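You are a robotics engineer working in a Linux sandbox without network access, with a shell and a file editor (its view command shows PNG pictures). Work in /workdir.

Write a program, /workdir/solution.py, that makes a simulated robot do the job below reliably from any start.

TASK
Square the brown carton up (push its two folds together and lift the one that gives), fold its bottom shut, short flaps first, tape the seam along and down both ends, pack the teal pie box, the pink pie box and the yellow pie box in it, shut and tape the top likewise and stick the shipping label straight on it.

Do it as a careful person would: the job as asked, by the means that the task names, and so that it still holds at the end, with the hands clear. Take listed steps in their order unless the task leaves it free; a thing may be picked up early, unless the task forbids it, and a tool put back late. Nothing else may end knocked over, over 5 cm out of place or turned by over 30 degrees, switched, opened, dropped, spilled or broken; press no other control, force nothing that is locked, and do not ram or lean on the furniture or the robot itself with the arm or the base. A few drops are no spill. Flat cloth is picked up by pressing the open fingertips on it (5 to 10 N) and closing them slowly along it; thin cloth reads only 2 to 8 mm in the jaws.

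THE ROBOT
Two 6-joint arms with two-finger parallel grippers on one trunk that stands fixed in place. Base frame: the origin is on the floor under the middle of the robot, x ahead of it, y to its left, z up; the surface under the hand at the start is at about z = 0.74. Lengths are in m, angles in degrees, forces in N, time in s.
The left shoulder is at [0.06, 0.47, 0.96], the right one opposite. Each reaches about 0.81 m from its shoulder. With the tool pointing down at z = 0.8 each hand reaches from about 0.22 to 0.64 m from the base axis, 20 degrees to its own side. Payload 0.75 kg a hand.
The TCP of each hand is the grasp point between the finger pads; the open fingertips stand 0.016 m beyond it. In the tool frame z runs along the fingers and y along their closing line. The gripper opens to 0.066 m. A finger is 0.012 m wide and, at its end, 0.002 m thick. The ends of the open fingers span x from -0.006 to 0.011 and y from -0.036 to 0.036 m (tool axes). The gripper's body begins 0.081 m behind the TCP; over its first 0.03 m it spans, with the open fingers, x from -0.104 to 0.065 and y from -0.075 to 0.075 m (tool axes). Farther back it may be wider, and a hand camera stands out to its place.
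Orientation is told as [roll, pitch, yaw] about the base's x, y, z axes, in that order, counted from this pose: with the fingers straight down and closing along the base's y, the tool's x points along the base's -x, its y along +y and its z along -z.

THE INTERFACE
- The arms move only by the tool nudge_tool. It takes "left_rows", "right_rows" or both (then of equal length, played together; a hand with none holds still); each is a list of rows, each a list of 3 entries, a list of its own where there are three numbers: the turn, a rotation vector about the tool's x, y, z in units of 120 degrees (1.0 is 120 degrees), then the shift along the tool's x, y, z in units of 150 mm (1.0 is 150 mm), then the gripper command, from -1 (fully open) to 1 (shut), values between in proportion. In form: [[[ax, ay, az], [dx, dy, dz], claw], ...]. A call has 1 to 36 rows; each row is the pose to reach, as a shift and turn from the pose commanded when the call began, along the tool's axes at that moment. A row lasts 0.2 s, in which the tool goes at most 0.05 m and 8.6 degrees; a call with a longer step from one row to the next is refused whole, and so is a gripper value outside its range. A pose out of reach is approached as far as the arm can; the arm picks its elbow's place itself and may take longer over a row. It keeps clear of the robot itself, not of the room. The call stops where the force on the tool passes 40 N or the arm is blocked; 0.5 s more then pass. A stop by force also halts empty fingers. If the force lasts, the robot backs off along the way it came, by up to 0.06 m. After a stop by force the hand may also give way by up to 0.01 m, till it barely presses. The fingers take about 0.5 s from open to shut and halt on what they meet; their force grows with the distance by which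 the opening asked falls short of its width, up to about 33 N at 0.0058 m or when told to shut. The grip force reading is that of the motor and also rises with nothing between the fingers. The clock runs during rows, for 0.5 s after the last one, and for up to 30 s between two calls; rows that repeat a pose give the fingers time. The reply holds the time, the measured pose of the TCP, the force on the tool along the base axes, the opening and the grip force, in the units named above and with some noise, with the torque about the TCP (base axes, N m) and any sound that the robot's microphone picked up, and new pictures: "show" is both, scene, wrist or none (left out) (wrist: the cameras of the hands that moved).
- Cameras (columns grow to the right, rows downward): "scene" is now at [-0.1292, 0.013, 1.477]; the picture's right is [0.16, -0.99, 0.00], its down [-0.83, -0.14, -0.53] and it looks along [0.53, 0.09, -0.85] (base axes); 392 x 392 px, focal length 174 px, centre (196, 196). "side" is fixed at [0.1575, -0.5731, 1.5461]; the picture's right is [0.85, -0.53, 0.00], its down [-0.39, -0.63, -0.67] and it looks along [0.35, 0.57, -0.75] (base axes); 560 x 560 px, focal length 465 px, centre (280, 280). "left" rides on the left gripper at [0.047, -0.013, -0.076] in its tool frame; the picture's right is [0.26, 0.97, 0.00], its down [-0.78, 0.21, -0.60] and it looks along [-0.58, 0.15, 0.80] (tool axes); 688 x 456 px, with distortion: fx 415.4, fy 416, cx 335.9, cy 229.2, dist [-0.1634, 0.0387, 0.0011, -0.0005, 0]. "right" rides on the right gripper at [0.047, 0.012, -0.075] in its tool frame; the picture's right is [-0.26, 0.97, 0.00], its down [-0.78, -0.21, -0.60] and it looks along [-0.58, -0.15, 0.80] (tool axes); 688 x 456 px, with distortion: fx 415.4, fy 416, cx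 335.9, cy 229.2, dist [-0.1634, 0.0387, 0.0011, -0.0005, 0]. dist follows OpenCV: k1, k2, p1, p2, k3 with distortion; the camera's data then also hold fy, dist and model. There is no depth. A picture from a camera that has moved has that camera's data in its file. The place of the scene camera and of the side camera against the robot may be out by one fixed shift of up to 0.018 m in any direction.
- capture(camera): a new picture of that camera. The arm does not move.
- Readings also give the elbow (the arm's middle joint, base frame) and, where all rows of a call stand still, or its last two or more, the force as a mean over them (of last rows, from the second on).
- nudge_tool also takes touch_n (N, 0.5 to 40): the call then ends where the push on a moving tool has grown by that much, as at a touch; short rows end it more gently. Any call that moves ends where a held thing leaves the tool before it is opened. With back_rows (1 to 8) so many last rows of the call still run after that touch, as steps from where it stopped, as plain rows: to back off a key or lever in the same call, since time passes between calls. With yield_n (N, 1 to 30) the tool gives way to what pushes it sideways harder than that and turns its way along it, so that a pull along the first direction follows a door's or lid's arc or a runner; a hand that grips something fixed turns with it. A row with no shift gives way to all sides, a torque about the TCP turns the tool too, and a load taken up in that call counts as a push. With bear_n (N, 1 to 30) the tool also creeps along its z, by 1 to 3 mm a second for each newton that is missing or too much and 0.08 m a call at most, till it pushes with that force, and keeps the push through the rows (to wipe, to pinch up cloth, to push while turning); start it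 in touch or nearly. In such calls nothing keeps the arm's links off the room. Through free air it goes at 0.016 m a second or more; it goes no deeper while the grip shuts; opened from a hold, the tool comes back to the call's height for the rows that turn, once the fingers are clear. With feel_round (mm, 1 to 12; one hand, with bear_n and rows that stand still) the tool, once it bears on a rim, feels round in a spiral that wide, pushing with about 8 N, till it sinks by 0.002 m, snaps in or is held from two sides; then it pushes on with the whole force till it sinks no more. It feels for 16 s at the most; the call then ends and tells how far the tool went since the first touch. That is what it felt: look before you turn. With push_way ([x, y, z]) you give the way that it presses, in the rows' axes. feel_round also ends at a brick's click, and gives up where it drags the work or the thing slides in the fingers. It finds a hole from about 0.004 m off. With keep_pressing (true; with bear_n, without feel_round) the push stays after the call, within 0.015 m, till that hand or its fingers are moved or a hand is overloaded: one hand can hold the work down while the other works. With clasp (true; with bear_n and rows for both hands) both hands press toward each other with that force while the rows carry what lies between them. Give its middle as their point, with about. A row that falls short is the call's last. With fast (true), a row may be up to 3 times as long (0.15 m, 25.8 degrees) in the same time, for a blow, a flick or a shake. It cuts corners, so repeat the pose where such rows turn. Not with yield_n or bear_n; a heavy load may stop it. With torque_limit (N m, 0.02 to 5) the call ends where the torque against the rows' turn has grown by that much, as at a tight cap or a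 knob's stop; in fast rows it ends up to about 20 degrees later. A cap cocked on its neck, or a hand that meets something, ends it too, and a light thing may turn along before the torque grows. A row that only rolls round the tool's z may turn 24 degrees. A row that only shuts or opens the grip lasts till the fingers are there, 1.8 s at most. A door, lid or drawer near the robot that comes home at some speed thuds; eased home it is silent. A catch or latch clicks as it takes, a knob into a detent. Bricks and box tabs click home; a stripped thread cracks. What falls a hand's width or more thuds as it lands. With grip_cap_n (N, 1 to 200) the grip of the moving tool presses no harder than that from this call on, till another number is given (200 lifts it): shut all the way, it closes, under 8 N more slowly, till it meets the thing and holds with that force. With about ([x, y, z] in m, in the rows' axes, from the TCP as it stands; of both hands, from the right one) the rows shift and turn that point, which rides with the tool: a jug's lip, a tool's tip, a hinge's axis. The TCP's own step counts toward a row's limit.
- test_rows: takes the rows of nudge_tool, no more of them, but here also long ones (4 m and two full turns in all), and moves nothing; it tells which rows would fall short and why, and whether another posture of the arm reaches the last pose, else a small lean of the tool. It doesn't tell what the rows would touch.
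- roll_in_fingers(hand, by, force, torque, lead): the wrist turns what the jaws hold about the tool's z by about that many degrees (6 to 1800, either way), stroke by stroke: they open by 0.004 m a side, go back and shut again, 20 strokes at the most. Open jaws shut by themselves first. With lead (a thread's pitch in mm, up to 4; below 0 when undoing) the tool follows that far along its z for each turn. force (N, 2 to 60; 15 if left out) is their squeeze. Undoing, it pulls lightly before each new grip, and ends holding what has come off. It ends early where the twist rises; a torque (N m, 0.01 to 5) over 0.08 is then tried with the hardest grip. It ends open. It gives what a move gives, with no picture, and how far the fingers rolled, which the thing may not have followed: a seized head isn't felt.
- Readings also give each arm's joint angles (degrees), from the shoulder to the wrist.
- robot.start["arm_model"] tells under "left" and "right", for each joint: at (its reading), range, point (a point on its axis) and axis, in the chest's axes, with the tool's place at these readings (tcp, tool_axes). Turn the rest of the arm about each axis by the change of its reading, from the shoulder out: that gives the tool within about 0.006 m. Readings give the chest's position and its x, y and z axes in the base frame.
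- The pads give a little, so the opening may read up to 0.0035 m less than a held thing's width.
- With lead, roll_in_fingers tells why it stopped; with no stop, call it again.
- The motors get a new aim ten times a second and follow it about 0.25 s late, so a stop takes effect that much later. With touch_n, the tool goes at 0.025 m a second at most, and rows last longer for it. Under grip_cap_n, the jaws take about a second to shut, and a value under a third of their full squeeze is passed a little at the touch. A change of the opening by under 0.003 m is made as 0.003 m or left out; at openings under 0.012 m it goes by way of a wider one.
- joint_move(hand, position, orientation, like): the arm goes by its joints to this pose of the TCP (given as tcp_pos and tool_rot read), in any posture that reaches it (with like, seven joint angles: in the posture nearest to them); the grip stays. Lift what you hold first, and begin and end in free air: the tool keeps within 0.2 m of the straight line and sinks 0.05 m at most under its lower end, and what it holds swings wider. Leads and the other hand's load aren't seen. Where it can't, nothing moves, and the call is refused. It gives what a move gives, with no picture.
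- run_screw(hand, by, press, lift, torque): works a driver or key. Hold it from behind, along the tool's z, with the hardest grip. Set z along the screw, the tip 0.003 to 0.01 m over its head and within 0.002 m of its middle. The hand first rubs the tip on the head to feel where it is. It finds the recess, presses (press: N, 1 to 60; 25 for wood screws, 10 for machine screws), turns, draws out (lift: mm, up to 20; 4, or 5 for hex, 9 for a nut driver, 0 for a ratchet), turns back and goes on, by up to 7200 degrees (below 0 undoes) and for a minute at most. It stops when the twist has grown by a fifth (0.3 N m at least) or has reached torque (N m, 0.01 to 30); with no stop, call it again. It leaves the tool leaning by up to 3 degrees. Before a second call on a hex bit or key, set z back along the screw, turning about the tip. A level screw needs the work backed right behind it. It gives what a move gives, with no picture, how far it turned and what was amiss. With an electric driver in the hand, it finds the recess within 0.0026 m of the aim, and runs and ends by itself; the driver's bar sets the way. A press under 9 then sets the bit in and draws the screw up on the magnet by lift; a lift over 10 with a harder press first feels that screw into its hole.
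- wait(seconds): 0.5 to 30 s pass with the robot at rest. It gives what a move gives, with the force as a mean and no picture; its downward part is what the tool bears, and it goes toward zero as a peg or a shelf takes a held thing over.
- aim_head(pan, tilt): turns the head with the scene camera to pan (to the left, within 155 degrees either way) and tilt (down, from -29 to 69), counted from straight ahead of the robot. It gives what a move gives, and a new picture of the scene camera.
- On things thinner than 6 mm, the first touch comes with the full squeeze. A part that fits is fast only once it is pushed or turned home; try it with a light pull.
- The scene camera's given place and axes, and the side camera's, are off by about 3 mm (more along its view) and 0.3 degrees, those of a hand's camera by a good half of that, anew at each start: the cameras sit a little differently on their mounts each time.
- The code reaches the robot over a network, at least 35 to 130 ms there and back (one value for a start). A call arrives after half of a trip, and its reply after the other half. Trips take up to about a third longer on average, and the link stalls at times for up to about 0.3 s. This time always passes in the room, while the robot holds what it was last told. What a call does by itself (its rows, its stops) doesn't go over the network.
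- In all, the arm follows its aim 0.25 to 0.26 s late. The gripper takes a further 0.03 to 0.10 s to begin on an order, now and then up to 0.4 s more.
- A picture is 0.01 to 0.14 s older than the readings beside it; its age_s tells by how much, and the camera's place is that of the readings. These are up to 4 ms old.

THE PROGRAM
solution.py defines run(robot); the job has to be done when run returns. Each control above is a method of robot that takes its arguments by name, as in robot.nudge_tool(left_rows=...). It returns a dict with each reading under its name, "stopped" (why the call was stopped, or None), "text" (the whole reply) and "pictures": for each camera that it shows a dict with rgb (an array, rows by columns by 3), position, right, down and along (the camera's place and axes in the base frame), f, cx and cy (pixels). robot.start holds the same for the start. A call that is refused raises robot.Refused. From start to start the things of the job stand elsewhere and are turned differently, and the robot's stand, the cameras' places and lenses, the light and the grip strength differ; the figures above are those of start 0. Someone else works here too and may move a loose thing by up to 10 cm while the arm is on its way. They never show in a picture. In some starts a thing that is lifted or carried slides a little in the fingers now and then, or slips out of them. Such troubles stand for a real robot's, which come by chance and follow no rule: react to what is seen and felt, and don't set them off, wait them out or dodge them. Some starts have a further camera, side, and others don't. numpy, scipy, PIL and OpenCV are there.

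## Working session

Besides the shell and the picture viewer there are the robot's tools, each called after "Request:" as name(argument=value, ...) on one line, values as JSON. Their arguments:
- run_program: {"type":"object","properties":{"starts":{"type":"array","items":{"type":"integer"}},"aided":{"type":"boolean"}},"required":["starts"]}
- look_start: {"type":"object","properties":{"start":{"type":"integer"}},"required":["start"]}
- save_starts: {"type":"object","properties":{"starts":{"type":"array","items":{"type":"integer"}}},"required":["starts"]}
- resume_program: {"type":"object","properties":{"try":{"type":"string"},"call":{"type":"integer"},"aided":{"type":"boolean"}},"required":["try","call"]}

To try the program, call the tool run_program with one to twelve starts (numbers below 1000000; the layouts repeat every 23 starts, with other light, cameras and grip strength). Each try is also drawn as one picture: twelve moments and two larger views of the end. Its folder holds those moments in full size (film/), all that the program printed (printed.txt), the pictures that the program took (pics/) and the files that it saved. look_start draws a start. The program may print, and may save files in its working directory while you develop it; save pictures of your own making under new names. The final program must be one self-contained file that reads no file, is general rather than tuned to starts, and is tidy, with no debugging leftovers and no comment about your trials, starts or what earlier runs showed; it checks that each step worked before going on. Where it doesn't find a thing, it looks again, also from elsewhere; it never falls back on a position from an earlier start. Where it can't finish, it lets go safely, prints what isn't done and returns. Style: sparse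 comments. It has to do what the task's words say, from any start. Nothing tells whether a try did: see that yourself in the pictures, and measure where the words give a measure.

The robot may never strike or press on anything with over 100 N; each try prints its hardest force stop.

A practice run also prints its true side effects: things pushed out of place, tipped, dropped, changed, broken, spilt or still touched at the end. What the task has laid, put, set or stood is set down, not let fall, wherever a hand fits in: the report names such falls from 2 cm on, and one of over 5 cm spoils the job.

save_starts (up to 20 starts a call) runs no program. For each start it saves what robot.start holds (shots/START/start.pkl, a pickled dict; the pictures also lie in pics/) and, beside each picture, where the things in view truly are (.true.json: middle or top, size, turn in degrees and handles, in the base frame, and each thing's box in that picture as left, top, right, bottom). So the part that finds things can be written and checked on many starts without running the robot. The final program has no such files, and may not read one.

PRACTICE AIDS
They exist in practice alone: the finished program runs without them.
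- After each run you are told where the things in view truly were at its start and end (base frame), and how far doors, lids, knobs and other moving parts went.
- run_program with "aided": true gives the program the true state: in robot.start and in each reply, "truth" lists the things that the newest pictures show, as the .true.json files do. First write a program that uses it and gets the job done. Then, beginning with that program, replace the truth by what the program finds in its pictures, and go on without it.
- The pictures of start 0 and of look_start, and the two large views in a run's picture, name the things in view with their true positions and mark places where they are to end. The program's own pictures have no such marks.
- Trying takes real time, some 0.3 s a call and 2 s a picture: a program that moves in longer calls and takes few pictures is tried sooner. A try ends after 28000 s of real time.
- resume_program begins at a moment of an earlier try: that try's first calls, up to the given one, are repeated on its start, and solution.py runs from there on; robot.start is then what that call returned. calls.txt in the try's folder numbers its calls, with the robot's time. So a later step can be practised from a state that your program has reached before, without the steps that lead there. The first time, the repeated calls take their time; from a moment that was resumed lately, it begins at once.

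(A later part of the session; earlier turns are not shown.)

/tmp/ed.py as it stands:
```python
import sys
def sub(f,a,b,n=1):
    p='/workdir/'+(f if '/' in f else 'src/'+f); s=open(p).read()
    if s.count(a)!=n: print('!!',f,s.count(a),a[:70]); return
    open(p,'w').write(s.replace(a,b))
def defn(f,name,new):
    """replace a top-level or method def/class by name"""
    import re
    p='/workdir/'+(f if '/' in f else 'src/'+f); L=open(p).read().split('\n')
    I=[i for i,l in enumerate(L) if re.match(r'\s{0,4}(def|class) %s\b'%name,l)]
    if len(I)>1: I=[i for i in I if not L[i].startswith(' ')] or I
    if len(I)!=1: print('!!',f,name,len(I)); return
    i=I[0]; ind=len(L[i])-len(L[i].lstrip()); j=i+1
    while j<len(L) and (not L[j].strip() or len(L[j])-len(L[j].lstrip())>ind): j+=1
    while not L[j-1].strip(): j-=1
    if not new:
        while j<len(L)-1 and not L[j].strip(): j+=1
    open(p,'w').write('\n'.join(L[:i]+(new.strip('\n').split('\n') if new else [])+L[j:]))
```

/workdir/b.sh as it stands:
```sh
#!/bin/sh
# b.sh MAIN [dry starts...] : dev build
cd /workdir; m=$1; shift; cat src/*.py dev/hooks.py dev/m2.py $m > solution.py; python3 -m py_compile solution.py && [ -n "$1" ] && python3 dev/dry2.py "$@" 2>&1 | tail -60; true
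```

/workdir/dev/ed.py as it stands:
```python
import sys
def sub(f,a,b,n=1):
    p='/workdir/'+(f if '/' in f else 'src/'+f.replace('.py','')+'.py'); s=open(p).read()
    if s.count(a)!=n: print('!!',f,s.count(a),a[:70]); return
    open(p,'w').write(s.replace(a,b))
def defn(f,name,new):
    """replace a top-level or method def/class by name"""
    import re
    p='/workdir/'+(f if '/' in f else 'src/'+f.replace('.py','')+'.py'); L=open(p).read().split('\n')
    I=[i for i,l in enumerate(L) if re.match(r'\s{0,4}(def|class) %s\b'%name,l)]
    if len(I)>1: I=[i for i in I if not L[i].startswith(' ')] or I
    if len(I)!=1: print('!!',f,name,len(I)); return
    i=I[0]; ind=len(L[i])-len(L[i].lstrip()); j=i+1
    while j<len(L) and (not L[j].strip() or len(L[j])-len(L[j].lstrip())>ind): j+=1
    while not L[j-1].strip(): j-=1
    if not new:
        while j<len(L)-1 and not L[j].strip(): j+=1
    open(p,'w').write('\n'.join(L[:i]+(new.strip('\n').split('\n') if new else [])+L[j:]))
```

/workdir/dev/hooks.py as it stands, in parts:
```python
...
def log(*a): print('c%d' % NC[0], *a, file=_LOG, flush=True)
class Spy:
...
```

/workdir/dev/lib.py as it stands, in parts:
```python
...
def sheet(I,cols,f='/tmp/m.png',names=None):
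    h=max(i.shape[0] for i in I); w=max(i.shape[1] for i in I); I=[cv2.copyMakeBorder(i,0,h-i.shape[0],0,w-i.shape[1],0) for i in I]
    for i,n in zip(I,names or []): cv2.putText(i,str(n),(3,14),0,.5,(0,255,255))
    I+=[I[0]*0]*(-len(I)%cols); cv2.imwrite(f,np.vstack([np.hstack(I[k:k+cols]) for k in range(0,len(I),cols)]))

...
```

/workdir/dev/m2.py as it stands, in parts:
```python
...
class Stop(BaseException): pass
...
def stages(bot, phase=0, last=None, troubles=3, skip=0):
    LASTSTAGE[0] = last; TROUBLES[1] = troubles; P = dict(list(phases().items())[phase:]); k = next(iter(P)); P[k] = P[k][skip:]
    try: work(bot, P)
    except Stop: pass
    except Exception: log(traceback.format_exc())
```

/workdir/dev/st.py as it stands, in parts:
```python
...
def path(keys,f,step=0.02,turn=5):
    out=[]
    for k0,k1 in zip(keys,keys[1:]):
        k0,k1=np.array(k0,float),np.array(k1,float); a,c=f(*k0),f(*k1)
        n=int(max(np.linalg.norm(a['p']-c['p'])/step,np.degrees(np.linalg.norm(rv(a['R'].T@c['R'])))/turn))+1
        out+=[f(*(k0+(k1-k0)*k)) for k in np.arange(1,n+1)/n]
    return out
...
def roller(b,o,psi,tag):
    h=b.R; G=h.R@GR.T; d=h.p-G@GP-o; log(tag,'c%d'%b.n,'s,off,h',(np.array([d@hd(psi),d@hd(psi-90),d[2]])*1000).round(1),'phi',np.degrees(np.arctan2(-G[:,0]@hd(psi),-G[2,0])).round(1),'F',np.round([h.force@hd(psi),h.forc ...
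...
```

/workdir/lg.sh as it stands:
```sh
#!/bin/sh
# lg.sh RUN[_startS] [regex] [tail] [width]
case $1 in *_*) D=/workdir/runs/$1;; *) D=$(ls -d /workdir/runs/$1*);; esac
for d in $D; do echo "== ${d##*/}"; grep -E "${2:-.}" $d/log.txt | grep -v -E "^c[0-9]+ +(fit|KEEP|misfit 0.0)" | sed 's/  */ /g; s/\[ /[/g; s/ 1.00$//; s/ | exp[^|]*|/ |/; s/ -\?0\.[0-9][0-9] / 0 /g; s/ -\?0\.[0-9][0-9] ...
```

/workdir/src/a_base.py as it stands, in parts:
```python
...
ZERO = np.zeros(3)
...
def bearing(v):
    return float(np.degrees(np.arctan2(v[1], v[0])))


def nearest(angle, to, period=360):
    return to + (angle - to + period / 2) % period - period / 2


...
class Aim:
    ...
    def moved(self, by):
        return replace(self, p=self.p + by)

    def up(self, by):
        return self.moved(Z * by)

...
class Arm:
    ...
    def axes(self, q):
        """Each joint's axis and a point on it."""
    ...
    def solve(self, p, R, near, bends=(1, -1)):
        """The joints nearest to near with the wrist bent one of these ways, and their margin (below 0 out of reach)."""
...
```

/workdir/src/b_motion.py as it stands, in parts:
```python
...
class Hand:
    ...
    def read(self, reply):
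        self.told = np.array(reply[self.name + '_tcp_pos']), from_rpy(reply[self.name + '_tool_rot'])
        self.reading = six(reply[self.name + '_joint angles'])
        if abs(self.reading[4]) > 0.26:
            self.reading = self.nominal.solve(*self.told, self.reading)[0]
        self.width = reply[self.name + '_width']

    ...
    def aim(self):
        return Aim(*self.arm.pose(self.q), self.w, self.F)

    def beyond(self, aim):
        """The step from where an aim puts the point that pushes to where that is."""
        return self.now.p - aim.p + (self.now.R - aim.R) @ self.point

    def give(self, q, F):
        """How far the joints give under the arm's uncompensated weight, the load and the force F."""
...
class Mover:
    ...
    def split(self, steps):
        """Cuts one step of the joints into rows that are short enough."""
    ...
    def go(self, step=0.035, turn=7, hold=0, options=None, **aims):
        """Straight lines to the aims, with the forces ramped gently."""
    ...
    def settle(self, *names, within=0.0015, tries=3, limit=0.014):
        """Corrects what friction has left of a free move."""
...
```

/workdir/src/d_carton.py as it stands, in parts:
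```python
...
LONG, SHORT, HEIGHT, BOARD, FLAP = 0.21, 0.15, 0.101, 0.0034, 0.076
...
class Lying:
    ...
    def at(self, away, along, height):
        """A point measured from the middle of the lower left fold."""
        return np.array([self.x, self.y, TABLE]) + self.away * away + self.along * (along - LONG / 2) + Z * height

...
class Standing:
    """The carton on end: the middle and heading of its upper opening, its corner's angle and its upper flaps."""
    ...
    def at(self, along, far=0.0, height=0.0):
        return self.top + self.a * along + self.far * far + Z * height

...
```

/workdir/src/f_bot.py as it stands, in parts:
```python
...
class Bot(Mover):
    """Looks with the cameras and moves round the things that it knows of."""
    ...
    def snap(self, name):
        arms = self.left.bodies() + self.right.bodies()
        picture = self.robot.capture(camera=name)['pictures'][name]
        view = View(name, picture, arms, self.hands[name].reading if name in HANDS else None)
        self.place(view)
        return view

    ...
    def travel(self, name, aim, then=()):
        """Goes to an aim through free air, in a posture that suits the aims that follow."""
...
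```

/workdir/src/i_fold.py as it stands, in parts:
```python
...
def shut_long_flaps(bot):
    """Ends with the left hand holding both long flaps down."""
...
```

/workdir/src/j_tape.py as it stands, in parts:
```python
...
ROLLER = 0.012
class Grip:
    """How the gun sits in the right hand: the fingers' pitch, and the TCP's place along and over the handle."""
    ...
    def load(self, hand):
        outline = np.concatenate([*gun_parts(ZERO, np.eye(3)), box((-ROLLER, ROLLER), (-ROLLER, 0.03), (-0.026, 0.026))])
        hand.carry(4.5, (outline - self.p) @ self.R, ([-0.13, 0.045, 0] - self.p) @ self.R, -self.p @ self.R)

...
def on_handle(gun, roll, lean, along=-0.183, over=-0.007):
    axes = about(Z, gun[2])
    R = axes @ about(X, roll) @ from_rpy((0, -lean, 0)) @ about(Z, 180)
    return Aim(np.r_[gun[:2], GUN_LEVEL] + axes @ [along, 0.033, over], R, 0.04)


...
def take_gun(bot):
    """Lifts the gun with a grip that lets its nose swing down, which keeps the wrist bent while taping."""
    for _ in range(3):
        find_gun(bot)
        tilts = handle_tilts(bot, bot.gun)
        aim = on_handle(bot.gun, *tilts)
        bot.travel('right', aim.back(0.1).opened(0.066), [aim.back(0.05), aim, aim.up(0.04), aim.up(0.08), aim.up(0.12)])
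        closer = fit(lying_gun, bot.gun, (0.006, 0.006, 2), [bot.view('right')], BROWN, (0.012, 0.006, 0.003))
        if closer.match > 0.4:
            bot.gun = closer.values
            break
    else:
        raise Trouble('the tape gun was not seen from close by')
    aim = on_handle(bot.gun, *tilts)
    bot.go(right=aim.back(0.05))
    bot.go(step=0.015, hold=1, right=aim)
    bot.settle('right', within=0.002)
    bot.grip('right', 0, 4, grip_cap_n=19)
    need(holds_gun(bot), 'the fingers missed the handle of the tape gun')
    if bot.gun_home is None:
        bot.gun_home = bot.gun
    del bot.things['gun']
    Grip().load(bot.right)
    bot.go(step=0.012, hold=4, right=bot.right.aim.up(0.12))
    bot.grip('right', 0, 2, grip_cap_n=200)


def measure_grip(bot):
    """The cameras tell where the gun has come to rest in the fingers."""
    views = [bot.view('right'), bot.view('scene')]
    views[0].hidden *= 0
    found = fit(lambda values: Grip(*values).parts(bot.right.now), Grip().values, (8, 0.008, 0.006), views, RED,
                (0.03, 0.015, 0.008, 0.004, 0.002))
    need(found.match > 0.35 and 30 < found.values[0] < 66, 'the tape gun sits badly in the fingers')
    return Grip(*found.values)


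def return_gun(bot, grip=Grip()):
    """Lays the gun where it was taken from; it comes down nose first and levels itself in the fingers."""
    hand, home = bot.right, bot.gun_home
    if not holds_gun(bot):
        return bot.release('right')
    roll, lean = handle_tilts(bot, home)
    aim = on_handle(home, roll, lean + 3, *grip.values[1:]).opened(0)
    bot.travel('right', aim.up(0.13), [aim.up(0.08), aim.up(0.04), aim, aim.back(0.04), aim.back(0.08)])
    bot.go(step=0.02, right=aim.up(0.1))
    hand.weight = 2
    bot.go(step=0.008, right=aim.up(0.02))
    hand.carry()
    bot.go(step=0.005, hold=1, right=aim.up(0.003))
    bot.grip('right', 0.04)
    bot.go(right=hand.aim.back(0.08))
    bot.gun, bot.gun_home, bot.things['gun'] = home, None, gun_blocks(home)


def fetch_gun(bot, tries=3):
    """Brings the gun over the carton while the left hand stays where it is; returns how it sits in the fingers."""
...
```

```bash
cd /workdir
cat > dev/t.py <<'E'
def ramp(bot, grip, h, lean):
    c = bot.carton; wall = LONG / 2 + BOARD + ROLLER; roller = partial(grip.rolling, c); H = bot.right
    bot.go(right=roller(-wall - 0.022, -0.01, 0))
    bot.go(step=0.015, right=roller(-wall - 0.012, h, lean)); bot.settle('right', limit=0.03)
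    inward = 0
    def show(F):
        now = H.now; axes = now.R @ grip.R.T; loc = np.array([c.a, c.far, Z]) @ (now.p - axes @ grip.p - c.at(-wall))
        ax, pts = H.arm.axes(H.joints); r = (np.cross(now.p + now.R @ H.point - pts, c.a) * ax).sum(1)
        tq = (H.nominal.solve(*H.sent, H.q)[0] - H.reading - H.give(H.joints, ZERO)) * H.STIFFNESS
        log('c%d RAMP F%.1f' % (NC[0], F), (loc * 1e3).round(), 'w%.1f' % (H.width * 1e3), 'lean%.0f' % np.degrees(np.arctan2(-axes[:, 0] @ c.a, -axes[2, 0])), 'Fq', (tq / r).round(1)[[0, 3, 5]])
    show(0)
    for F in (1.5, 2, 2.5, 3, 3.5, 4, 4.5, 5, 5.5, 6):
        a = roller(-wall, h, lean, F * c.a); bot.go(step=0.004, hold=2, right=a.moved(c.a * (inward + 0.002)))
        inward = H.beyond(a) @ c.a; show(F)
        if inward > 0.028: break
    bot.snap('right')
    bot.go(step=0.008, hold=1, right=roller(-wall - 0.015, h, lean)); show(0); bot.snap('right')
    bot.go(step=0.015, right=roller(-wall - 0.05, 0.0, 15)); bot.go(step=0.015, right=roller(-wall - 0.03, 0.05, 20)); bot.go(step=0.015, right=roller(-0.07, 0.09, 15))
def shut_and_tape(bot):
    shut_long_flaps(bot); holding = bot.left.aim
    for g, h, lean in (((-0.183, -0.007), -0.058, -12), ((-0.189, 0.0), -0.018, -8)):
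        on_handle.__defaults__ = g
        grip = fetch_gun(bot); grip.load(bot.right)
        try: ramp(bot, grip, h, lean)
        finally: return_gun(bot, grip)
    raise Stop()
def run(robot): stages(Bot(Spy(robot)), last='shut_tape', troubles=1)
E
sed -i 's/30 < found.values\[0\] < 66/30 < found.values[0] < 72/; s/bot.right.aim.up(0.12))/bot.right.aim.up(0.15))/' src/j_tape.py
export OMP_NUM_THREADS=1; ./b.sh dev/t.py 9 | tail; sed -n 1,21p dev/m2.py | cut -c1-220
```

```text
9 c307 T/look:1275 lelbow 30 | T/hold_flap:1719 lelbow 25 | hold_flap:1720 lelbow 31 | take_gun:1838 r:gun -11
NAMES = 'calibrate find_things square_up turn_over fold_bottom_shorts bring_to_work shut_and_tape turn_back open_for_packing pack_pies ready_top fold_top_shorts stick_label'.split()
class Stop(BaseException): pass
LASTSTAGE = [None]; TROUBLES = [0, 99]; SKIP = [0]
def _wrap(name, f):
    def wrapped(bot):
        n = name.replace('fold_', '').replace('_and_', '_') + ('2' if len(bot.packed) == 3 and name in ('bring_to_work', 'shut_and_tape') else ''); TAG[0] = n; c = NC[0]
        f(bot)
        if NC[0] > c: keep(bot, n)
        if n == LASTSTAGE[0]: raise Stop
    return wrapped
for _n in NAMES: globals()[_n] = _wrap(_n, globals()[_n])
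_retreat = retreat
def retreat(bot):
    import sys; e = sys.exc_info()[1]
    log('TROUBLE', TAG[0], str(e)[:110], [f.lineno for f in traceback.extract_tb(e.__traceback__) if f.lineno > 1050 and f.name not in ('attempt', 'wrapped')]); TROUBLES[0] += 1
    if not DRY:
        for c in ('scene', 'side'):
            try: bot.robot.capture(camera=c)
            except Exception: pass
    if DRY or TROUBLES[0] >= TROUBLES[1]: raise Stop
    _retreat(bot)
```

```bash
cd /workdir && python3 - <<'E'
exec(open('/workdir/dev/ed.py').read())
sub('j_tape',"bot.travel('right', aim.up(0.13), [","bot.travel('right', aim.up(0.16), [")
sub('j_tape',"bot.go(step=0.02, right=aim.up(0.1))","bot.go(step=0.02, right=aim.up(0.13))")
E
./b.sh dev/t.py
```

```text
(no output)
```

Request:
run_program(starts=[9,3], aided=true)

```text
start 9: the program ran to its end; ended at 564 s after 332 calls; force stops 0; side effects: order carton back bottom is still touched; order carton front bottom is still touched; picture: runs/082_start9/film.png
truly, at the start (base frame, m): brown carton middle [0.429, -0.1, 0.742], turned -103.0 degrees; pie box middle [0.448, 0.114, 0.762], turned -2.0 degrees; brown carton inside top [0.386, -0.09, 0.818], turned -103.0 degrees; pie box middle [0.451, 0.194, 0.762], turned -2.0 degrees; pie box middle [0.453, 0.274, 0.762], turned -2.0 degrees; shipping label middle [0.67, 0.162, 0.815], turned -119.0 degrees; brown carton front bottom flap middle [0.343, -0.08, 0.742], turned to 0.0 degrees (shut 90.0, open 0.0); brown carton left bottom flap middle [0.353, -0.052, 0.748], turned to 0.0 degrees (shut 90.0, open 0.0); order tray middle [0.451, 0.194, 0.745], turned -92.0 degrees; brown carton back bottom flap middle [0.309, -0.226, 0.751], turned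 to 0.0 degrees (shut 90.0, open 0.0); brown carton left wall middle [0.436, -0.071, 0.748], turned to 2.0 degrees (shut 90.0, open 0.0); brown carton back wall middle [0.395, -0.246, 0.751], turned to 178.0 degrees (shut 90.0, open 0.0); brown carton left top flap middle [0.519, -0.09, 0.748], turned to 0.0 degrees (shut 90.0, open 0.0); brown carton front top flap middle [0.516, -0.12, 0.742], turned to 0.0 degrees (shut 90.0, open 0.0); brown carton back top flap middle [0.482, -0.266, 0.751], turned to 0.0 degrees (shut 90.0, open 0.0); label feeder middle [0.692, 0.149, 0.777], turned -119.0 degrees
truly, at the end (base frame, m): brown carton middle [0.354, -0.184, 0.866], turned -31.0 degrees; pie box middle [0.448, 0.114, 0.762], turned -2.0 degrees; brown carton inside top [0.394, -0.118, 0.911], turned -31.0 degrees; pie box middle [0.451, 0.194, 0.762], turned -2.0 degrees; pie box middle [0.453, 0.274, 0.762], turned -2.0 degrees; shipping label middle [0.67, 0.162, 0.815], turned -119.0 degrees; brown carton left bottom flap middle [0.337, -0.086, 0.913], turned to 90.0 degrees (shut 90.0, open 0.0); brown carton back bottom flap middle [0.419, -0.089, 0.917], turned to 90.3 degrees (shut 90.0, open 0.0); brown carton front bottom flap middle [0.374, -0.151, 0.917], turned to 90.3 degrees (shut 90.0, open 0.0); brown carton left wall middle [0.305, -0.064, 0.866], turned to 87.4 degrees (shut 90.0, open 0.0); brown carton back wall middle [0.439, -0.056, 0.866], turned to 92.6 degrees (shut 90.0, open 0.0); tool tray middle [0.526, -0.485, 0.745], turned -104.0 degrees; red tape gun middle [0.53, -0.5, 0.773], turned -16.0 degrees; brown carton right bottom flap middle [0.456, -0.154, 0.913], turned to 90.0 degrees (shut 90.0, open 0.0); brown carton left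 top flap middle [0.305, -0.064, 0.781], turned to 0.0 degrees (shut 90.0, open 0.0); brown carton front top flap middle [0.356, -0.18, 0.778], turned to 5.9 degrees (shut 90.0, open 0.0)
truly, parts that move: brown carton front bottom flap turns from 90 (shut) to 0 (open) degrees: 0 at the start, -0.7 to 90.3 on the way, 90.3 at the end; brown carton left bottom flap turns from 90 (shut) to 0 (open) degrees: 0 at the start, 0 to 122.4 on the way, 90 at the end; brown carton back bottom flap turns from 90 (shut) to 0 (open) degrees: 0 at the start, -1.6 to 90.3 on the way, 90.3 at the end; brown carton left wall turns from 90 (shut) to 0 (open) degrees: 2 at the start, 2 to 124.5 on the way, 87.4 at the end; brown carton back wall turns from 90 (shut) to 0 (open) degrees: 178 at the start, 55.5 to 178 on the way, 92.6 at the end; brown carton left top flap turns from 90 (shut) to 0 (open) degrees: 0 at the start, 0 to 0 on the way, 0 at the end; brown carton front top flap turns from 90 (shut) to 0 (open) degrees: 0 at the start, -1.2 to 6.4 on the way, 5.9 at the end; brown carton back top flap turns from 90 (shut) to 0 (open) degrees: 0 at the start, -3.9 to 1.1 on the way, -3.5 at the end

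start 3: the program ran to its end; ended at 536 s after 330 calls; force stops 0; side effects: order carton back bottom is still touched; order carton front bottom is still touched; picture: runs/082_start3/film.png
truly, at the start (base frame, m): brown carton middle [0.476, -0.087, 0.742], turned -95.0 degrees; pie box middle [0.41, 0.128, 0.762], turned -12.0 degrees; brown carton inside top [0.432, -0.083, 0.818], turned -95.0 degrees; pie box middle [0.426, 0.206, 0.762], turned -12.0 degrees; pie box middle [0.443, 0.284, 0.762], turned -12.0 degrees; shipping label middle [0.652, 0.129, 0.815], turned -71.0 degrees; brown carton left bottom flap middle [0.394, -0.05, 0.748], turned to 0.0 degrees (shut 90.0, open 0.0); brown carton front bottom flap middle [0.388, -0.08, 0.742], turned to 0.0 degrees (shut 90.0, open 0.0); brown carton left wall middle [0.479, -0.057, 0.748], turned to 2.0 degrees (shut 90.0, open 0.0); brown carton back bottom flap middle [0.375, -0.229, 0.751], turned to 0.0 degrees (shut 90.0, open 0.0); brown carton right bottom flap middle [0.377, -0.259, 0.744], turned to -0.0 degrees (shut 90.0, open 0.0); brown carton back wall middle [0.464, -0.236, 0.751], turned to 178.0 degrees (shut 90.0, open 0.0); brown carton left top flap middle [0.563, -0.064, 0.748], turned to 0.0 degrees (shut 90.0, open 0.0); brown carton front top flap middle [0.565, -0.094, 0.742], turned to 0.0 degrees (shut 90.0, open 0.0); order tray middle [0.426, 0.206, 0.745], turned -102.0 degrees; brown carton right wall middle [0.461, -0.266, 0.744], turned to 2.0 degrees (shut 90.0, open 0.0)
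truly, at the end (base frame, m): brown carton middle [0.355, -0.182, 0.866], turned -31.0 degrees; pie box middle [0.41, 0.128, 0.762], turned -12.0 degrees; brown carton inside top [0.394, -0.116, 0.911], turned -31.0 degrees; pie box middle [0.426, 0.206, 0.762], turned -12.0 degrees; pie box middle [0.443, 0.284, 0.762], turned -12.0 degrees; shipping label middle [0.652, 0.129, 0.815], turned -71.0 degrees; brown carton left bottom flap middle [0.337, -0.084, 0.913], turned to 90.0 degrees (shut 90.0, open 0.0); brown carton back bottom flap middle [0.42, -0.086, 0.917], turned to 90.3 degrees (shut 90.0, open 0.0); brown carton front bottom flap middle [0.375, -0.149, 0.917], turned to 90.3 degrees (shut 90.0, open 0.0); brown carton left wall middle [0.305, -0.063, 0.866], turned to 87.4 degrees (shut 90.0, open 0.0); brown carton back wall middle [0.439, -0.053, 0.866], turned to 92.6 degrees (shut 90.0, open 0.0); tool tray middle [0.55, -0.494, 0.745], turned -99.0 degrees; brown carton right bottom flap middle [0.457, -0.151, 0.913], turned to 90.0 degrees (shut 90.0, open 0.0); red tape gun middle [0.56, -0.509, 0.773], turned -12.0 degrees; brown carton left top flap middle [0.306, -0.063, 0.781], turned to 1.1 degrees (shut 90.0, open 0.0); brown carton right wall middle [0.489, -0.172, 0.866], turned to 87.4 degrees (shut 90.0, open 0.0)
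truly, parts that move: brown carton left bottom flap turns from 90 (shut) to 0 (open) degrees: 0 at the start, 0 to 124.6 on the way, 90 at the end; brown carton front bottom flap turns from 90 (shut) to 0 (open) degrees: 0 at the start, -0.9 to 90.3 on the way, 90.3 at the end; brown carton left wall turns from 90 (shut) to 0 (open) degrees: 2 at the start, 2 to 123.9 on the way, 87.4 at the end; brown carton back bottom flap turns from 90 (shut) to 0 (open) degrees: 0 at the start, -1.7 to 90.3 on the way, 90.3 at the end; brown carton right bottom flap turns from 90 (shut) to 0 (open) degrees: -0 at the start, -0 to 106.8 on the way, 90 at the end; brown carton back wall turns from 90 (shut) to 0 (open) degrees: 178 at the start, 56.1 to 178 on the way, 92.6 at the end; brown carton left top flap turns from 90 (shut) to 0 (open) degrees: 0 at the start, 0 to 1.2 on the way, 1.1 at the end; brown carton front top flap turns from 90 (shut) to 0 (open) degrees: 0 at the start, -5.9 to 3.9 on the way, 3.6 at the end
```

```bash
cd /workdir && ./lg.sh 082 "RAMP|TEXT|FIT rs|TROUBLE|Error" 60 150
```

```text
== 082_start3
c267 FIT rs [47.8744 -0.1935 -0.0111] sd [0.4578 0.0016 0.0005] m0.58 n 64 0.1s
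c272 c272 RAMP F0.0 [-12. 4. -53.] w21.9 lean-12 Fq [0.2 -0.4 -0.8]
c273 c273 RAMP F1.5 [2. 2. -53.] w21.9 lean-12 Fq [2.8 0.8 4.1]
c274 c274 RAMP F2.0 [5. 3. -52.] w22.1 lean-12 Fq [3.3 1. 4.9]
c275 c275 RAMP F2.5 [12. 6. -52.] w22.6 lean-12 Fq [3.3 1.2 5.8]
c276 c276 RAMP F3.0 [20. 7. -51.] w23.4 lean-12 Fq [3.7 1.7 6.8]
c277 c277 RAMP F3.5 [27. 7. -51.] w24.0 lean-12 Fq [4.3 2.4 8.5]
c278 c278 RAMP F4.0 [35. 8. -52.] w25.0 lean-12 Fq [4.9 1.7 11.8]
c280 c280 RAMP F0.0 [-15. 4. -52.] w21.9 lean-12 Fq [0.1 -2. 0.1]
c306 FIT rs [53.2477 -0.1907 -0.0029] sd [0.3963 0.0013 0.0007] m0.63 n 61 0.1s
c309 c309 RAMP F0.0 [-11. 1. -18.] w21.7 lean-8 Fq [-0.2 -1.7 -0.3]
c310 c310 RAMP F1.5 [1. -1. -18.] w21.7 lean-8 Fq [2.3 -0.1 4. ]
c311 c311 RAMP F2.0 [4. -3. -18.] w21.7 lean-8 Fq [2.9 0.3 5.1]
c312 c312 RAMP F2.5 [7. -2. -17.] w22.1 lean-7 Fq [3.2 0.9 5.7]
c313 TEXT ['heard: rip']
c313 c313 RAMP F3.0 [14. -1. -18.] w22.5 lean-7 Fq [3.2 1.1 7. ]
c314 c314 RAMP F3.5 [17. -1. -17.] w22.9 lean-7 Fq [4.5 1.3 8.7]
c315 c315 RAMP F4.0 [17. -1. -17.] w22.9 lean-7 Fq [5.6 1.7 10.2]
c316 c316 RAMP F4.5 [18. -4. -18.] w23.1 lean-7 Fq [6. 2.1 12.3]
c317 c317 RAMP F5.0 [23. -1. -18.] w24.0 lean-7 Fq [5.7 2.5 13. ]
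c318 c318 RAMP F5.5 [32. 1. -17.] w25.3 lean-7 Fq [5.5 2.7 14.3]
c320 c320 RAMP F0.0 [-13. 5. -12.] w21.7 lean-9 Fq [0.2 -1.6 0. ]
c324 TEXT ['heard: snap']
== 082_start9
c269 FIT rs [48.7162 -0.1832 -0.011 ] sd [0.3952 0.0017 0.0006] m0.47 n 42 0.1s
c274 c274 RAMP F0.0 [-11. 5. -52.] w22.0 lean-12 Fq [-0.5 -0.7 -1.3]
c275 c275 RAMP F1.5 [-0. 3. -52.] w22.0 lean-11 Fq [2.7 1. 4.7]
c276 c276 RAMP F2.0 [1. 4. -52.] w22.0 lean-12 Fq [2.9 0.6 6.3]
c277 c277 RAMP F2.5 [7. 4. -51.] w22.3 lean-12 Fq [3.4 1.2 6.9]
c278 c278 RAMP F3.0 [13. 5. -50.] w22.9 lean-12 Fq [3.9 2. 8.4]
c279 c279 RAMP F3.5 [17. 5. -50.] w23.2 lean-12 Fq [5.2 2.2 9.4]
c280 c280 RAMP F4.0 [26. 8. -50.] w24.3 lean-12 Fq [4.7 2.1 10.9]
c281 c281 RAMP F4.5 [32. 6. -50.] w25.0 lean-11 Fq [6. 2.4 13.1]
c283 c283 RAMP F0.0 [-16. 4. -51.] w22.0 lean-12 Fq [0.2 -1.8 0.3]
c306 FIT rs [55.143 -0.192 -0.0019] sd [0.3963 0.0012 0.0006] m0.57 n 68 0.1s
c310 c310 RAMP F0.0 [-13. 1. -18.] w21.8 lean-8 Fq [0.2 -0.7 0.3]
c311 c311 RAMP F1.5 [1. 1. -13.] w21.8 lean-7 Fq [2.3 0.1 3.3]
c312 c312 RAMP F2.0 [3. -1. -15.] w21.8 lean-7 Fq [3.1 0.2 5.7]
c313 c313 RAMP F2.5 [6. 0. -14.] w22.0 lean-7 Fq [3.4 0.5 6.5]
c314 TEXT ['heard: rip']
c314 c314 RAMP F3.0 [10. -2. -15.] w22.1 lean-7 Fq [4.1 0.7 7.5]
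c315 TEXT ['heard: rip']
c315 c315 RAMP F3.5 [17. 1. -16.] w22.9 lean-7 Fq [4.1 0.8 8.8]
c316 c316 RAMP F4.0 [17. 1. -15.] w22.9 lean-7 Fq [5.4 1.8 10.6]
c317 c317 RAMP F4.5 [17. 0. -15.] w22.9 lean-7 Fq [6.1 2.2 11.1]
c318 c318 RAMP F5.0 [17. 0. -15.] w22.9 lean-7 Fq [6.8 2.4 12.2]
c319 c319 RAMP F5.5 [18. 0. -15.] w23.0 lean-7 Fq [7.2 3.1 12.9]
c320 c320 RAMP F6.0 [21. 1. -15.] w23.4 lean-6 Fq [7.2 3.4 14. ]
c322 TEXT ['heard: rip']
c322 c322 RAMP F0.0 [-13. 6. -8.] w21.8 lean-8 Fq [0. -1.1 -1.6]
c326 TEXT ['heard: snap']
```

```bash
cd /workdir && ./lg.sh 081_start10 "TEXT|FIT rs|touch" 14 100; ./lg.sh 081_start3 "TEXT|FIT rs|touch" 14 100; for r in 078_start* 080_start*; do :; done; for d in runs/07[5-8]_start* runs/080_start*; do echo ${d#runs/} $(grep -o "FIT rs \[[^]]*\]\|taped [TF]" $d/log.txt | sed 's/FIT rs //; s/taped //' | tr '\n' ' '); done; ls runs/082_start9/film | head -30
```

```text
== 081_start10
c62 touch {'l': -0.3, 'r': 1.2}
c83 touch {'l': 1.8, 'r': 1.7}
c265 FIT rs [49.9122 -0.1874 -0.0076] sd [0.3911 0.0012 0.0007] m0.53 n 56 0.1s
c275 touch {'r': 17.5}
c279 TEXT ['heard: rip']
c288 TEXT ['heard: snap, rip']
c288 touch {'r': -0.4}
c289 TEXT ['heard: rip, rip, rip']
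c296 TEXT ['heard: rip, rip, rip']
c305 TEXT ['heard: rip']
c307 touch {'r': 10.5}
c315 TEXT ['heard: snap']
== 081_start3
c62 touch {'l': -1.1, 'r': -0.9}
c82 touch {'l': 2.0, 'r': 1.4}
c269 FIT rs [48.8187 -0.1884 -0.0088] sd [0.4389 0.0017 0.0006] m0.58 n 61 0.1s
c281 touch {'r': 17.9}
c285 TEXT ['heard: rip']
c293 TEXT ['heard: rip']
c293 touch {'r': -2.5}
c294 TEXT ['heard: rip, rip, rip']
c301 TEXT ['heard: rip, rip, rip']
c309 TEXT ['heard: rip']
c311 touch {'r': 15.4}
c319 TEXT ['heard: snap']
075_start10
075_start12 [49.3844 -0.188 -0.0079] T [49.9677 -0.1885 -0.0081] F F [45.1588 -0.1906 -0.0105] F F [49.2344 -0.1882 -0.0092] F
075_start15
075_start17 [48.4724 -0.1844 -0.0097] T [49.2552 -0.1837 -0.0084] T
075_start19 [49.1144 -0.1827 -0.0074] F [49.3052 -0.1838 -0.0095] T
075_start8 [37.6131 -0.1883 -0.0049] T [33.1741 -0.1884 -0.0054] T
076_start10
076_start15 [35.1687 -0.1878 -0.0079] F F [38.497 -0.1852 -0.008 ] T
076_start17 [48.3433 -0.1826 -0.0086] T
076_start19 [49.6829 -0.1835 -0.0082]
076_start20 [49.7168 -0.191 -0.0092] T [48.442 -0.1768 -0.0107] T
076_start4
077_start10
077_start15 [31.6453 -0.1852 -0.0067] T [29.5021 -0.183 -0.0067] T
077_start17 [49.2626 -0.1836 -0.0099] T [48.7777 -0.1831 -0.0097] T
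077_start19
077_start3 [49.127 -0.1854 -0.008 ] F F [49.4588 -0.1881 -0.0099] F F [49.2068 -0.1867 -0.0102] F
077_start4
078_start0 [49.2088 -0.1878 -0.0094] T
078_start1 [25.043 -0.1816 -0.0074] T [24.8945 -0.1849 -0.0074] F [24.5309 -0.1838 -0.0069] F [24.3977 -0.1837 -0.0077]
078_start10 [50.0979 -0.1874 -0.009 ] F F [49.0309 -0.1881 -0.0101] F F [49.347 -0.1916 -0.0074] F
078_start19 [49.2042 -0.1859 -0.0093] T [49.6426 -0.1829 -0.0083] T
078_start2 [42.956 -0.1784 -0.0125] T [48.3763 -0.1837 -0.0131] T
078_start3 [49.2996 -0.1884 -0.0079] T [49.0969 -0.1733 -0.0093] T
078_start4 [50.0564 -0.1891 -0.01 ] T
078_start5 [33.2887 -0.1888 -0.0078] T [39.4059 -0.1746 -0.0107] T
080_start0 [48.7012 -0.1867 -0.0093] T [51.8762 -0.1919 -0.003 ] T
080_start1 [50.1096 -0.1834 -0.0101] T [49.6781 -0.1815 -0.0101] T
080_start10 [49.3066 -0.1868 -0.0101] T [50.1458 -0.1828 -0.0082] F F [49.98 -0.187 -0.0076] F
080_start3 [49.4092 -0.1919 -0.0095] F F [54.2184 -0.187 -0.0018] T [49.082 -0.1868 -0.01 ] F
080_start4 [49.0406 -0.1835 -0.0088] F F [48.9368 -0.1877 -0.0091] F F [49.3814 -0.1874 -0.0088] F
080_start6 [63.3292 -0.1846 0.0244] F [48.9585 -0.1818 -0.0022] T [48.5176 -0.1884 -0.0096] T
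080_start7 [51.5671 -0.1884 -0.0037] F F [50.781 -0.1876 -0.0096] F F [50.3302 -0.1895 -0.0093] F
080_start9 [50.55 -0.1845 -0.0096] F F [49.8293 -0.1868 -0.0111] F [49.6571 -0.1886 -0.0105]
00_0s.png
01_30s.png
02_85s.png
03_109s.png
04_140s.png
05_189s.png
06_263s.png
07_336s.png
08_384s.png
09_426s.png
10_510s.png
11_564s.png
```

```bash
cd /workdir && cat > /tmp/g3.py <<'E'
exec(open('/workdir/dev/lib.py').read())
for run in ['081_start9','082_start9']:
    for v in load(run,'shut_tape')[7:]:
        t=v.truth or {}
        print(run,v.file,[k for k in t if k!='C'],[str(t[k])[:300] for k in t if 'gun' in k])
E
python3 /tmp/g3.py | cut -c1-420 | head -12; sed -n '/^class Standing/,$p' src/d_carton.py | head -40
cat > /tmp/g4.py <<'E'
exec(open('/workdir/dev/lib.py').read())
I=[];N=[]
for run in ['082_start9']:
    V=[v for v in load(run,'shut_tape_right')]
    for v in V:
        if int(v.file[:4]) in (282,284,321,323): I.append(np.clip(255*(v.rgb[...,::-1]/255.)**.6,0,255).astype(np.uint8)); N.append(v.file[:4])
sheet(I,2,names=N)
E
python3 /tmp/g4.py
```

```text
081_start9 0269_shut_tape_right.pkl ['pie box', 'C inside', 'shipping label', 'C left bottom flap', 'C front bottom flap', 'red tape gun', 'C back bottom flap', 'C left wall', 'C back wall', 'C right bottom flap', 'C left top flap', 'C front top flap', 'C back top flap'] ["[{'name': 'red tape gun', 'centre': array([ 0.5693, -0.2299,  1.085 ]), 'size': [0.307, 0.125, 0.058], 'yaw': np.float64(122.76064971145674), 'til
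081_start9 0270_shut_tape_scene.pkl ['pie box', 'C inside', 'shipping label', 'C left bottom flap', 'C front bottom flap', 'red tape gun', 'C back bottom flap', 'C left wall', 'C back wall', 'C right bottom flap', 'C left top flap', 'C front top flap', 'C back top flap'] ["[{'name': 'red tape gun', 'centre': array([ 0.5693, -0.2299,  1.085 ]), 'size': [0.307, 0.125, 0.058], 'yaw': np.float64(122.76064971145674), 'til
081_start9 0271_shut_tape_scene.pkl ['pie box', 'C inside', 'shipping label', 'C left bottom flap', 'C front bottom flap', 'red tape gun', 'C back bottom flap', 'C left wall', 'C back wall', 'C right bottom flap', 'C left top flap', 'C front top flap', 'C back top flap'] ["[{'name': 'red tape gun', 'centre': array([ 0.5693, -0.2299,  1.085 ]), 'size': [0.307, 0.125, 0.058], 'yaw': np.float64(122.76064971145674), 'til
081_start9 0274_shut_tape_right.pkl ['pie box', 'C inside', 'shipping label', 'C left bottom flap', 'C front bottom flap', 'red tape gun', 'C back bottom flap', 'C left wall', 'C back wall', 'C right bottom flap', 'C left top flap', 'C front top flap', 'C back top flap'] ["[{'name': 'red tape gun', 'centre': array([ 0.5832, -0.2399,  0.979 ]), 'size': [0.307, 0.125, 0.058], 'yaw': np.float64(143.76064971145672), 'til
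081_start9 0275_shut_tape_scene.pkl ['pie box', 'C inside', 'shipping label', 'C left bottom flap', 'C front bottom flap', 'red tape gun', 'C back bottom flap', 'C left wall', 'C back wall', 'C right bottom flap', 'C left top flap', 'C front top flap', 'C back top flap'] ["[{'name': 'red tape gun', 'centre': array([ 0.5832, -0.2399,  0.979 ]), 'size': [0.307, 0.125, 0.058], 'yaw': np.float64(143.76064971145672), 'til
081_start9 0279_shut_tape_right.pkl ['pie box', 'C inside', 'shipping label', 'C left bottom flap', 'C front bottom flap', 'C back bottom flap', 'red tape gun', 'C left wall', 'C back wall', 'C right bottom flap', 'C left top flap', 'C front top flap', 'C back top flap'] ["[{'name': 'red tape gun', 'centre': array([ 0.5653, -0.2219,  0.979 ]), 'size': [0.307, 0.125, 0.058], 'yaw': np.float64(140.76064971145672), 'til
081_start9 0280_shut_tape_scene.pkl ['pie box', 'C inside', 'shipping label', 'C left bottom flap', 'C front bottom flap', 'C back bottom flap', 'red tape gun', 'C left wall', 'C back wall', 'C right bottom flap', 'C left top flap', 'C front top flap', 'C back top flap'] ["[{'name': 'red tape gun', 'centre': array([ 0.5653, -0.2219,  0.979 ]), 'size': [0.307, 0.125, 0.058], 'yaw': np.float64(140.76064971145672), 'til
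081_start9 0282_shut_tape_right.pkl ['pie box', 'C inside', 'shipping label', 'C left bottom flap', 'C front bottom flap', 'C back bottom flap', 'red tape gun', 'C left wall', 'C back wall', 'C right bottom flap', 'C left top flap', 'C front top flap', 'C back top flap'] ["[{'name': 'red tape gun', 'centre': array([ 0.5673, -0.2319,  0.98  ]), 'size': [0.307, 0.125, 0.058], 'yaw': np.float64(144.76064971145672), 'til
081_start9 0283_shut_tape_scene.pkl ['pie box', 'C inside', 'shipping label', 'C left bottom flap', 'C front bottom flap', 'C back bottom flap', 'red tape gun', 'C left wall', 'C back wall', 'C right bottom flap', 'C left top flap', 'C front top flap', 'C back top flap'] ["[{'name': 'red tape gun', 'centre': array([ 0.5673, -0.2319,  0.98  ]), 'size': [0.307, 0.125, 0.058], 'yaw': np.float64(144.76064971145672), 'til
081_start9 0285_shut_tape_right.pkl ['pie box', 'C inside', 'shipping label', 'C left bottom flap', 'C front bottom flap', 'C back bottom flap', 'red tape gun', 'C left wall', 'C back wall', 'C right bottom flap', 'C left top flap', 'C front top flap', 'C back top flap'] ["[{'name': 'red tape gun', 'centre': array([ 0.5663, -0.2349,  1.033 ]), 'size': [0.307, 0.125, 0.058], 'yaw': np.float64(147.76064971145672), 'til
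081_start9 0286_shut_tape_scene.pkl ['pie box', 'C inside', 'shipping label', 'C left bottom flap', 'C front bottom flap', 'C back bottom flap', 'red tape gun', 'C left wall', 'C back wall', 'C right bottom flap', 'C left top flap', 'C front top flap', 'C back top flap'] ["[{'name': 'red tape gun', 'centre': array([ 0.5663, -0.2349,  1.033 ]), 'size': [0.307, 0.125, 0.058], 'yaw': np.float64(147.76064971145672), 'til
081_start9 0305_shut_tape_right.pkl ['pie box', 'C inside', 'shipping label', 'C back bottom flap', 'C back wall', 'red tape gun', 'C left bottom flap', 'C front bottom flap', 'C left wall', 'C right bottom flap', 'C back top flap', 'C left top flap', 'C front top flap'] ["[{'name': 'red tape gun', 'centre': array([0.2073, 0.0046, 1.02  ]), 'size': [0.307, 0.125, 0.058], 'yaw': np.float64(-31.239350288543264), 'tilt'
class Standing:
    """The carton on end: the middle and heading of its upper opening, its corner's angle and its upper flaps."""

    def __init__(self, x, y, yaw, corner, *flaps, inverted):
        self.values = (x, y, yaw, corner, *flaps)
        self.x, self.y, self.yaw, self.corner, self.flaps, self.inverted = x, y, yaw, corner, flaps, inverted
        self.a, self.far = heading(yaw), heading(yaw - 90)
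        self.top = np.array([x, y, TABLE + HEIGHT + (FLAP if inverted else BOARD / 2)])
        self.centre = self.at(0, 0, -HEIGHT / 2)
        self.shut = min(flaps) > 75
        self.spread = 0.02, 0.02, 6, 6 if inverted else 1, 1, 1, 1, 1

    def at(self, along, far=0.0, height=0.0):
        return self.top + self.a * along + self.far * far + Z * height

    def like(self, *values):
        return Standing(*values, *self.values[len(values):], inverted=self.inverted)

    def with_flaps(self, far=None, near=None, left=None, right=None):
        flaps = [old if new is None else new for old, new in zip(self.flaps, (far, near, left, right))]
        return self.like(*self.values[:4], *flaps)

    def facing(self, yaw):
        """The same carton, described with the heading that is nearest to yaw."""
        same = abs(nearest(self.yaw, yaw) - yaw) <= 90
        flaps = self.flaps if same else [self.flaps[i] for i in (NEAR, FAR, RIGHT, LEFT)]
        return self.like(self.x, self.y, nearest(self.yaw, yaw, 180), self.corner, *flaps)

    def variants(self):
        return [self.with_flaps(*flaps) for flaps in
                ((0, 0, 0, 0), (0, 0, 60, 60), (40, 0, 85, 85), (48, 48, 88, 88), (90, 90, 90, 90))]

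    def parts(self):
        return carton_parts(self.centre, self.a, -self.far, self.corner, self.flaps, [0 if self.inverted else 90] * 4)


def flap_axes(out, angle):
    """The way from a flap's hinge to its edge, and its outer normal; out is the wall's."""
    return Z * cos(angle) - out * sin(angle), out * cos(angle) + Z * sin(angle)
Traceback (most recent call last):
  File "/tmp/g4.py", line 7, in <module>
    sheet(I,2,names=N)
    ~~~~~^^^^^^^^^^^^^
  File "<string>", line 22, in sheet
ValueError: max() iterable argument is empty
```

View /tmp/m.png

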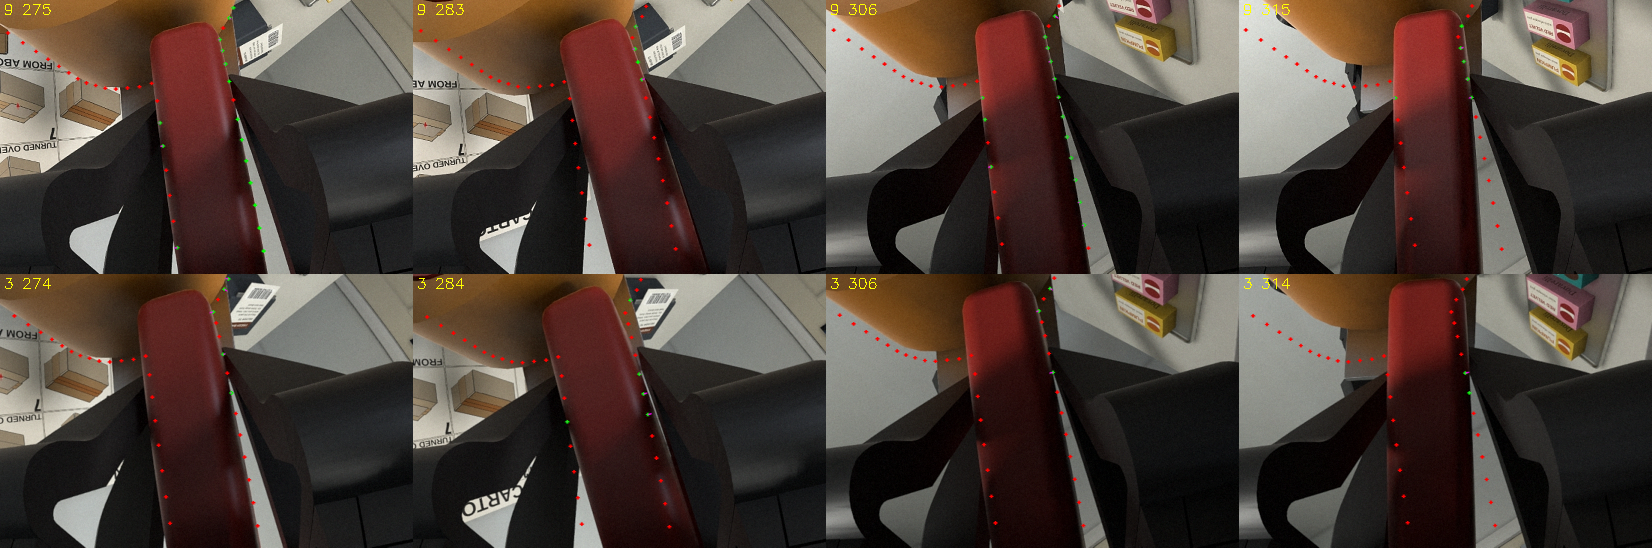

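```bash
cd /workdir && cat > /tmp/g3.py <<'E'
exec(open('/workdir/dev/lib.py').read())
import re
first=True
for run in ['081_start9','081_start3','081_start10']:
    g=[float(x) for x in re.findall(r'FIT rs \[(.*?)\]',open('/workdir/runs/%s/log.txt'%run).read())[0].split()]; G=Grip(*g)
    for f in sorted(glob.glob('/workdir/runs/%s/v/*.now'%run)):
        n=int(os.path.basename(f)[:4]); p,R,ap,aR,w,cv=pickle.load(open(f,'rb')); C=Standing(*cv,inverted=True)
        T=pickle.load(open(f[:-4]+'_shut_tape_scene.pkl','rb'))['truth']; t=T.get('red tape gun')
        if not t: continue
        t=t[0]
        if first: print(t); print(T['C inside']); first=False
        M=np.array([C.a,C.far,Z]); axes=R@G.R.T; o=p-axes@G.p; c=o+axes@[-.141,.052,0]
        ins=T['C inside'][0]; ci=np.array(ins.get('top',ins.get('centre')))
        print(run[9:],n,'true ctr',(M@(t['centre']-C.at(0))*1e3).round(),'-rigid',(M@(t['centre']-c)*1e3).round(),'yaw %.0f rigid %.0f'%(nearest(t['yaw']-C.yaw,0,180),nearest(bearing(axes[:,0])-C.yaw,0,180)),'tilt',t.get('tilt'),'%.0f'%np.degrees(np.arccos(axes[2,2])),'foot %.0f'%((t['foot_top_z'][0]+.012-C.at(0)[2])*1e3),'| C',(M@(ci-C.at(0))*1e3).round()[:2],'%.0f'%nearest(ins['yaw']-C.yaw,0,180))
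E
python3 /tmp/g3.py
```

```text
{'name': 'red tape gun', 'centre': array([ 0.5832, -0.2399,  0.979 ]), 'size': [0.307, 0.125, 0.058], 'yaw': np.float64(143.76064971145672), 'tilt': 91, 'foot_top_z': [0.814, 1.144], 'handles': [[0.594, -0.244, 1.074]]}
[{'name': 'brown carton inside', 'top': [0.4, -0.12, 0.911], 'size': [0.198, 0.138], 'yaw': np.float64(-32.239350288543264)}]
9 275 true ctr [-218.    1.   62.] -rigid [1. 0. 1.] yaw -3 rigid -2 tilt 91 91 foot -91 | C [1. 2.] 1
9 280 true ctr [-193.    6.   62.] -rigid [-4.  0.  2.] yaw -6 rigid -2 tilt 91 91 foot -88 | C [1. 2.] 1
9 283 true ctr [-201.   -1.   63.] -rigid [-4.  1.  2.] yaw -2 rigid -1 tilt 90 90 foot -88 | C [1. 2.] 1
9 286 true ctr [-201.   -4.  116.] -rigid [-4. -0.  1.] yaw 1 rigid 0 tilt 89 89 foot -36 | C [1. 2.] 1
9 306 true ctr [230.   1. 103.] -rigid [-3.  1. -2.] yaw 2 rigid 1 tilt 92 92 foot -13 | C [1. 5.] 1
9 312 true ctr [207.   4.  98.] -rigid [-3.  0. -8.] yaw -0 rigid 1 tilt 93 93 foot -31 | C [1. 5.] 1
9 315 true ctr [210.  -3. 101.] -rigid [-3. -0. -7.] yaw -3 rigid -1 tilt 89 88 foot -20 | C [-6.  5.] 2
9 318 true ctr [211.   3.  60.] -rigid [-3. -1. -7.] yaw -1 rigid 1 tilt 89 88 foot -60 | C [-6.  5.] 2
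3 274 true ctr [-221.    2.   63.] -rigid [-0. -0.  1.] yaw -2 rigid -3 tilt 91 91 foot -90 | C [3. 3.] 1
3 281 true ctr [-194.    5.   64.] -rigid [-4. -1.  0.] yaw -5 rigid -3 tilt 91 91 foot -86 | C [3. 3.] 1
3 284 true ctr [-201.   -3.   62.] -rigid [-6. -1. -1.] yaw 3 rigid -2 tilt 90 90 foot -89 | C [3. 3.] 1
3 287 true ctr [-201.   -5.  115.] -rigid [-5. -0.  0.] yaw 6 rigid -0 tilt 89 89 foot -37 | C [3. 3.] 1
3 306 true ctr [229.  -3. 105.] -rigid [-3. -4. -1.] yaw -0 rigid 1 tilt 92 92 foot -11 | C [3. 5.] 1
3 311 true ctr [205.  -3.  96.] -rigid [ -0.  -7. -11.] yaw -2 rigid 1 tilt 97 93 foot -37 | C [3. 5.] 1
3 314 true ctr [214. -11.  99.] -rigid [ -2.  -9. -10.] yaw -4 rigid -0 tilt 92 88 foot -25 | C [3. 5.] 1
3 317 true ctr [215.  -5.  60.] -rigid [ -2.  -9. -10.] yaw -2 rigid 2 tilt 92 87 foot -61 | C [2. 6.] 1
10 270 true ctr [-218.    1.   64.] -rigid [2. 0. 2.] yaw -3 rigid -3 tilt 91 91 foot -89 | C [ 5. -1.] -0
10 275 true ctr [-194.    5.   64.] -rigid [-3. -0.  2.] yaw -2 rigid -2 tilt 91 91 foot -86 | C [ 5. -0.] -0
10 278 true ctr [-201.   -3.   64.] -rigid [-3.  0.  2.] yaw 2 rigid -1 tilt 89 89 foot -88 | C [ 5. -0.] -0
10 281 true ctr [-200.   -4.  117.] -rigid [-4. -1.  2.] yaw 4 rigid 0 tilt 89 89 foot -35 | C [ 5. -0.] -0
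10 301 true ctr [226.   0. 102.] -rigid [-6. -1. -4.] yaw -0 rigid 1 tilt 92 92 foot -15 | C [ 5. -0.] -0
10 307 true ctr [205.  -0.  94.] -rigid [ -5.  -3. -11.] yaw -1 rigid 1 tilt 95 93 foot -37 | C [ 5. -1.] -0
10 310 true ctr [206.  -8.  95.] -rigid [ -6.  -5. -11.] yaw -4 rigid -1 tilt 90 88 foot -28 | C [-2. -4.] 2
10 313 true ctr [209.  -0.  58.] -rigid [ -5.  -4. -10.] yaw -2 rigid 1 tilt 91 88 foot -64 | C [-2. -4.] 2
```

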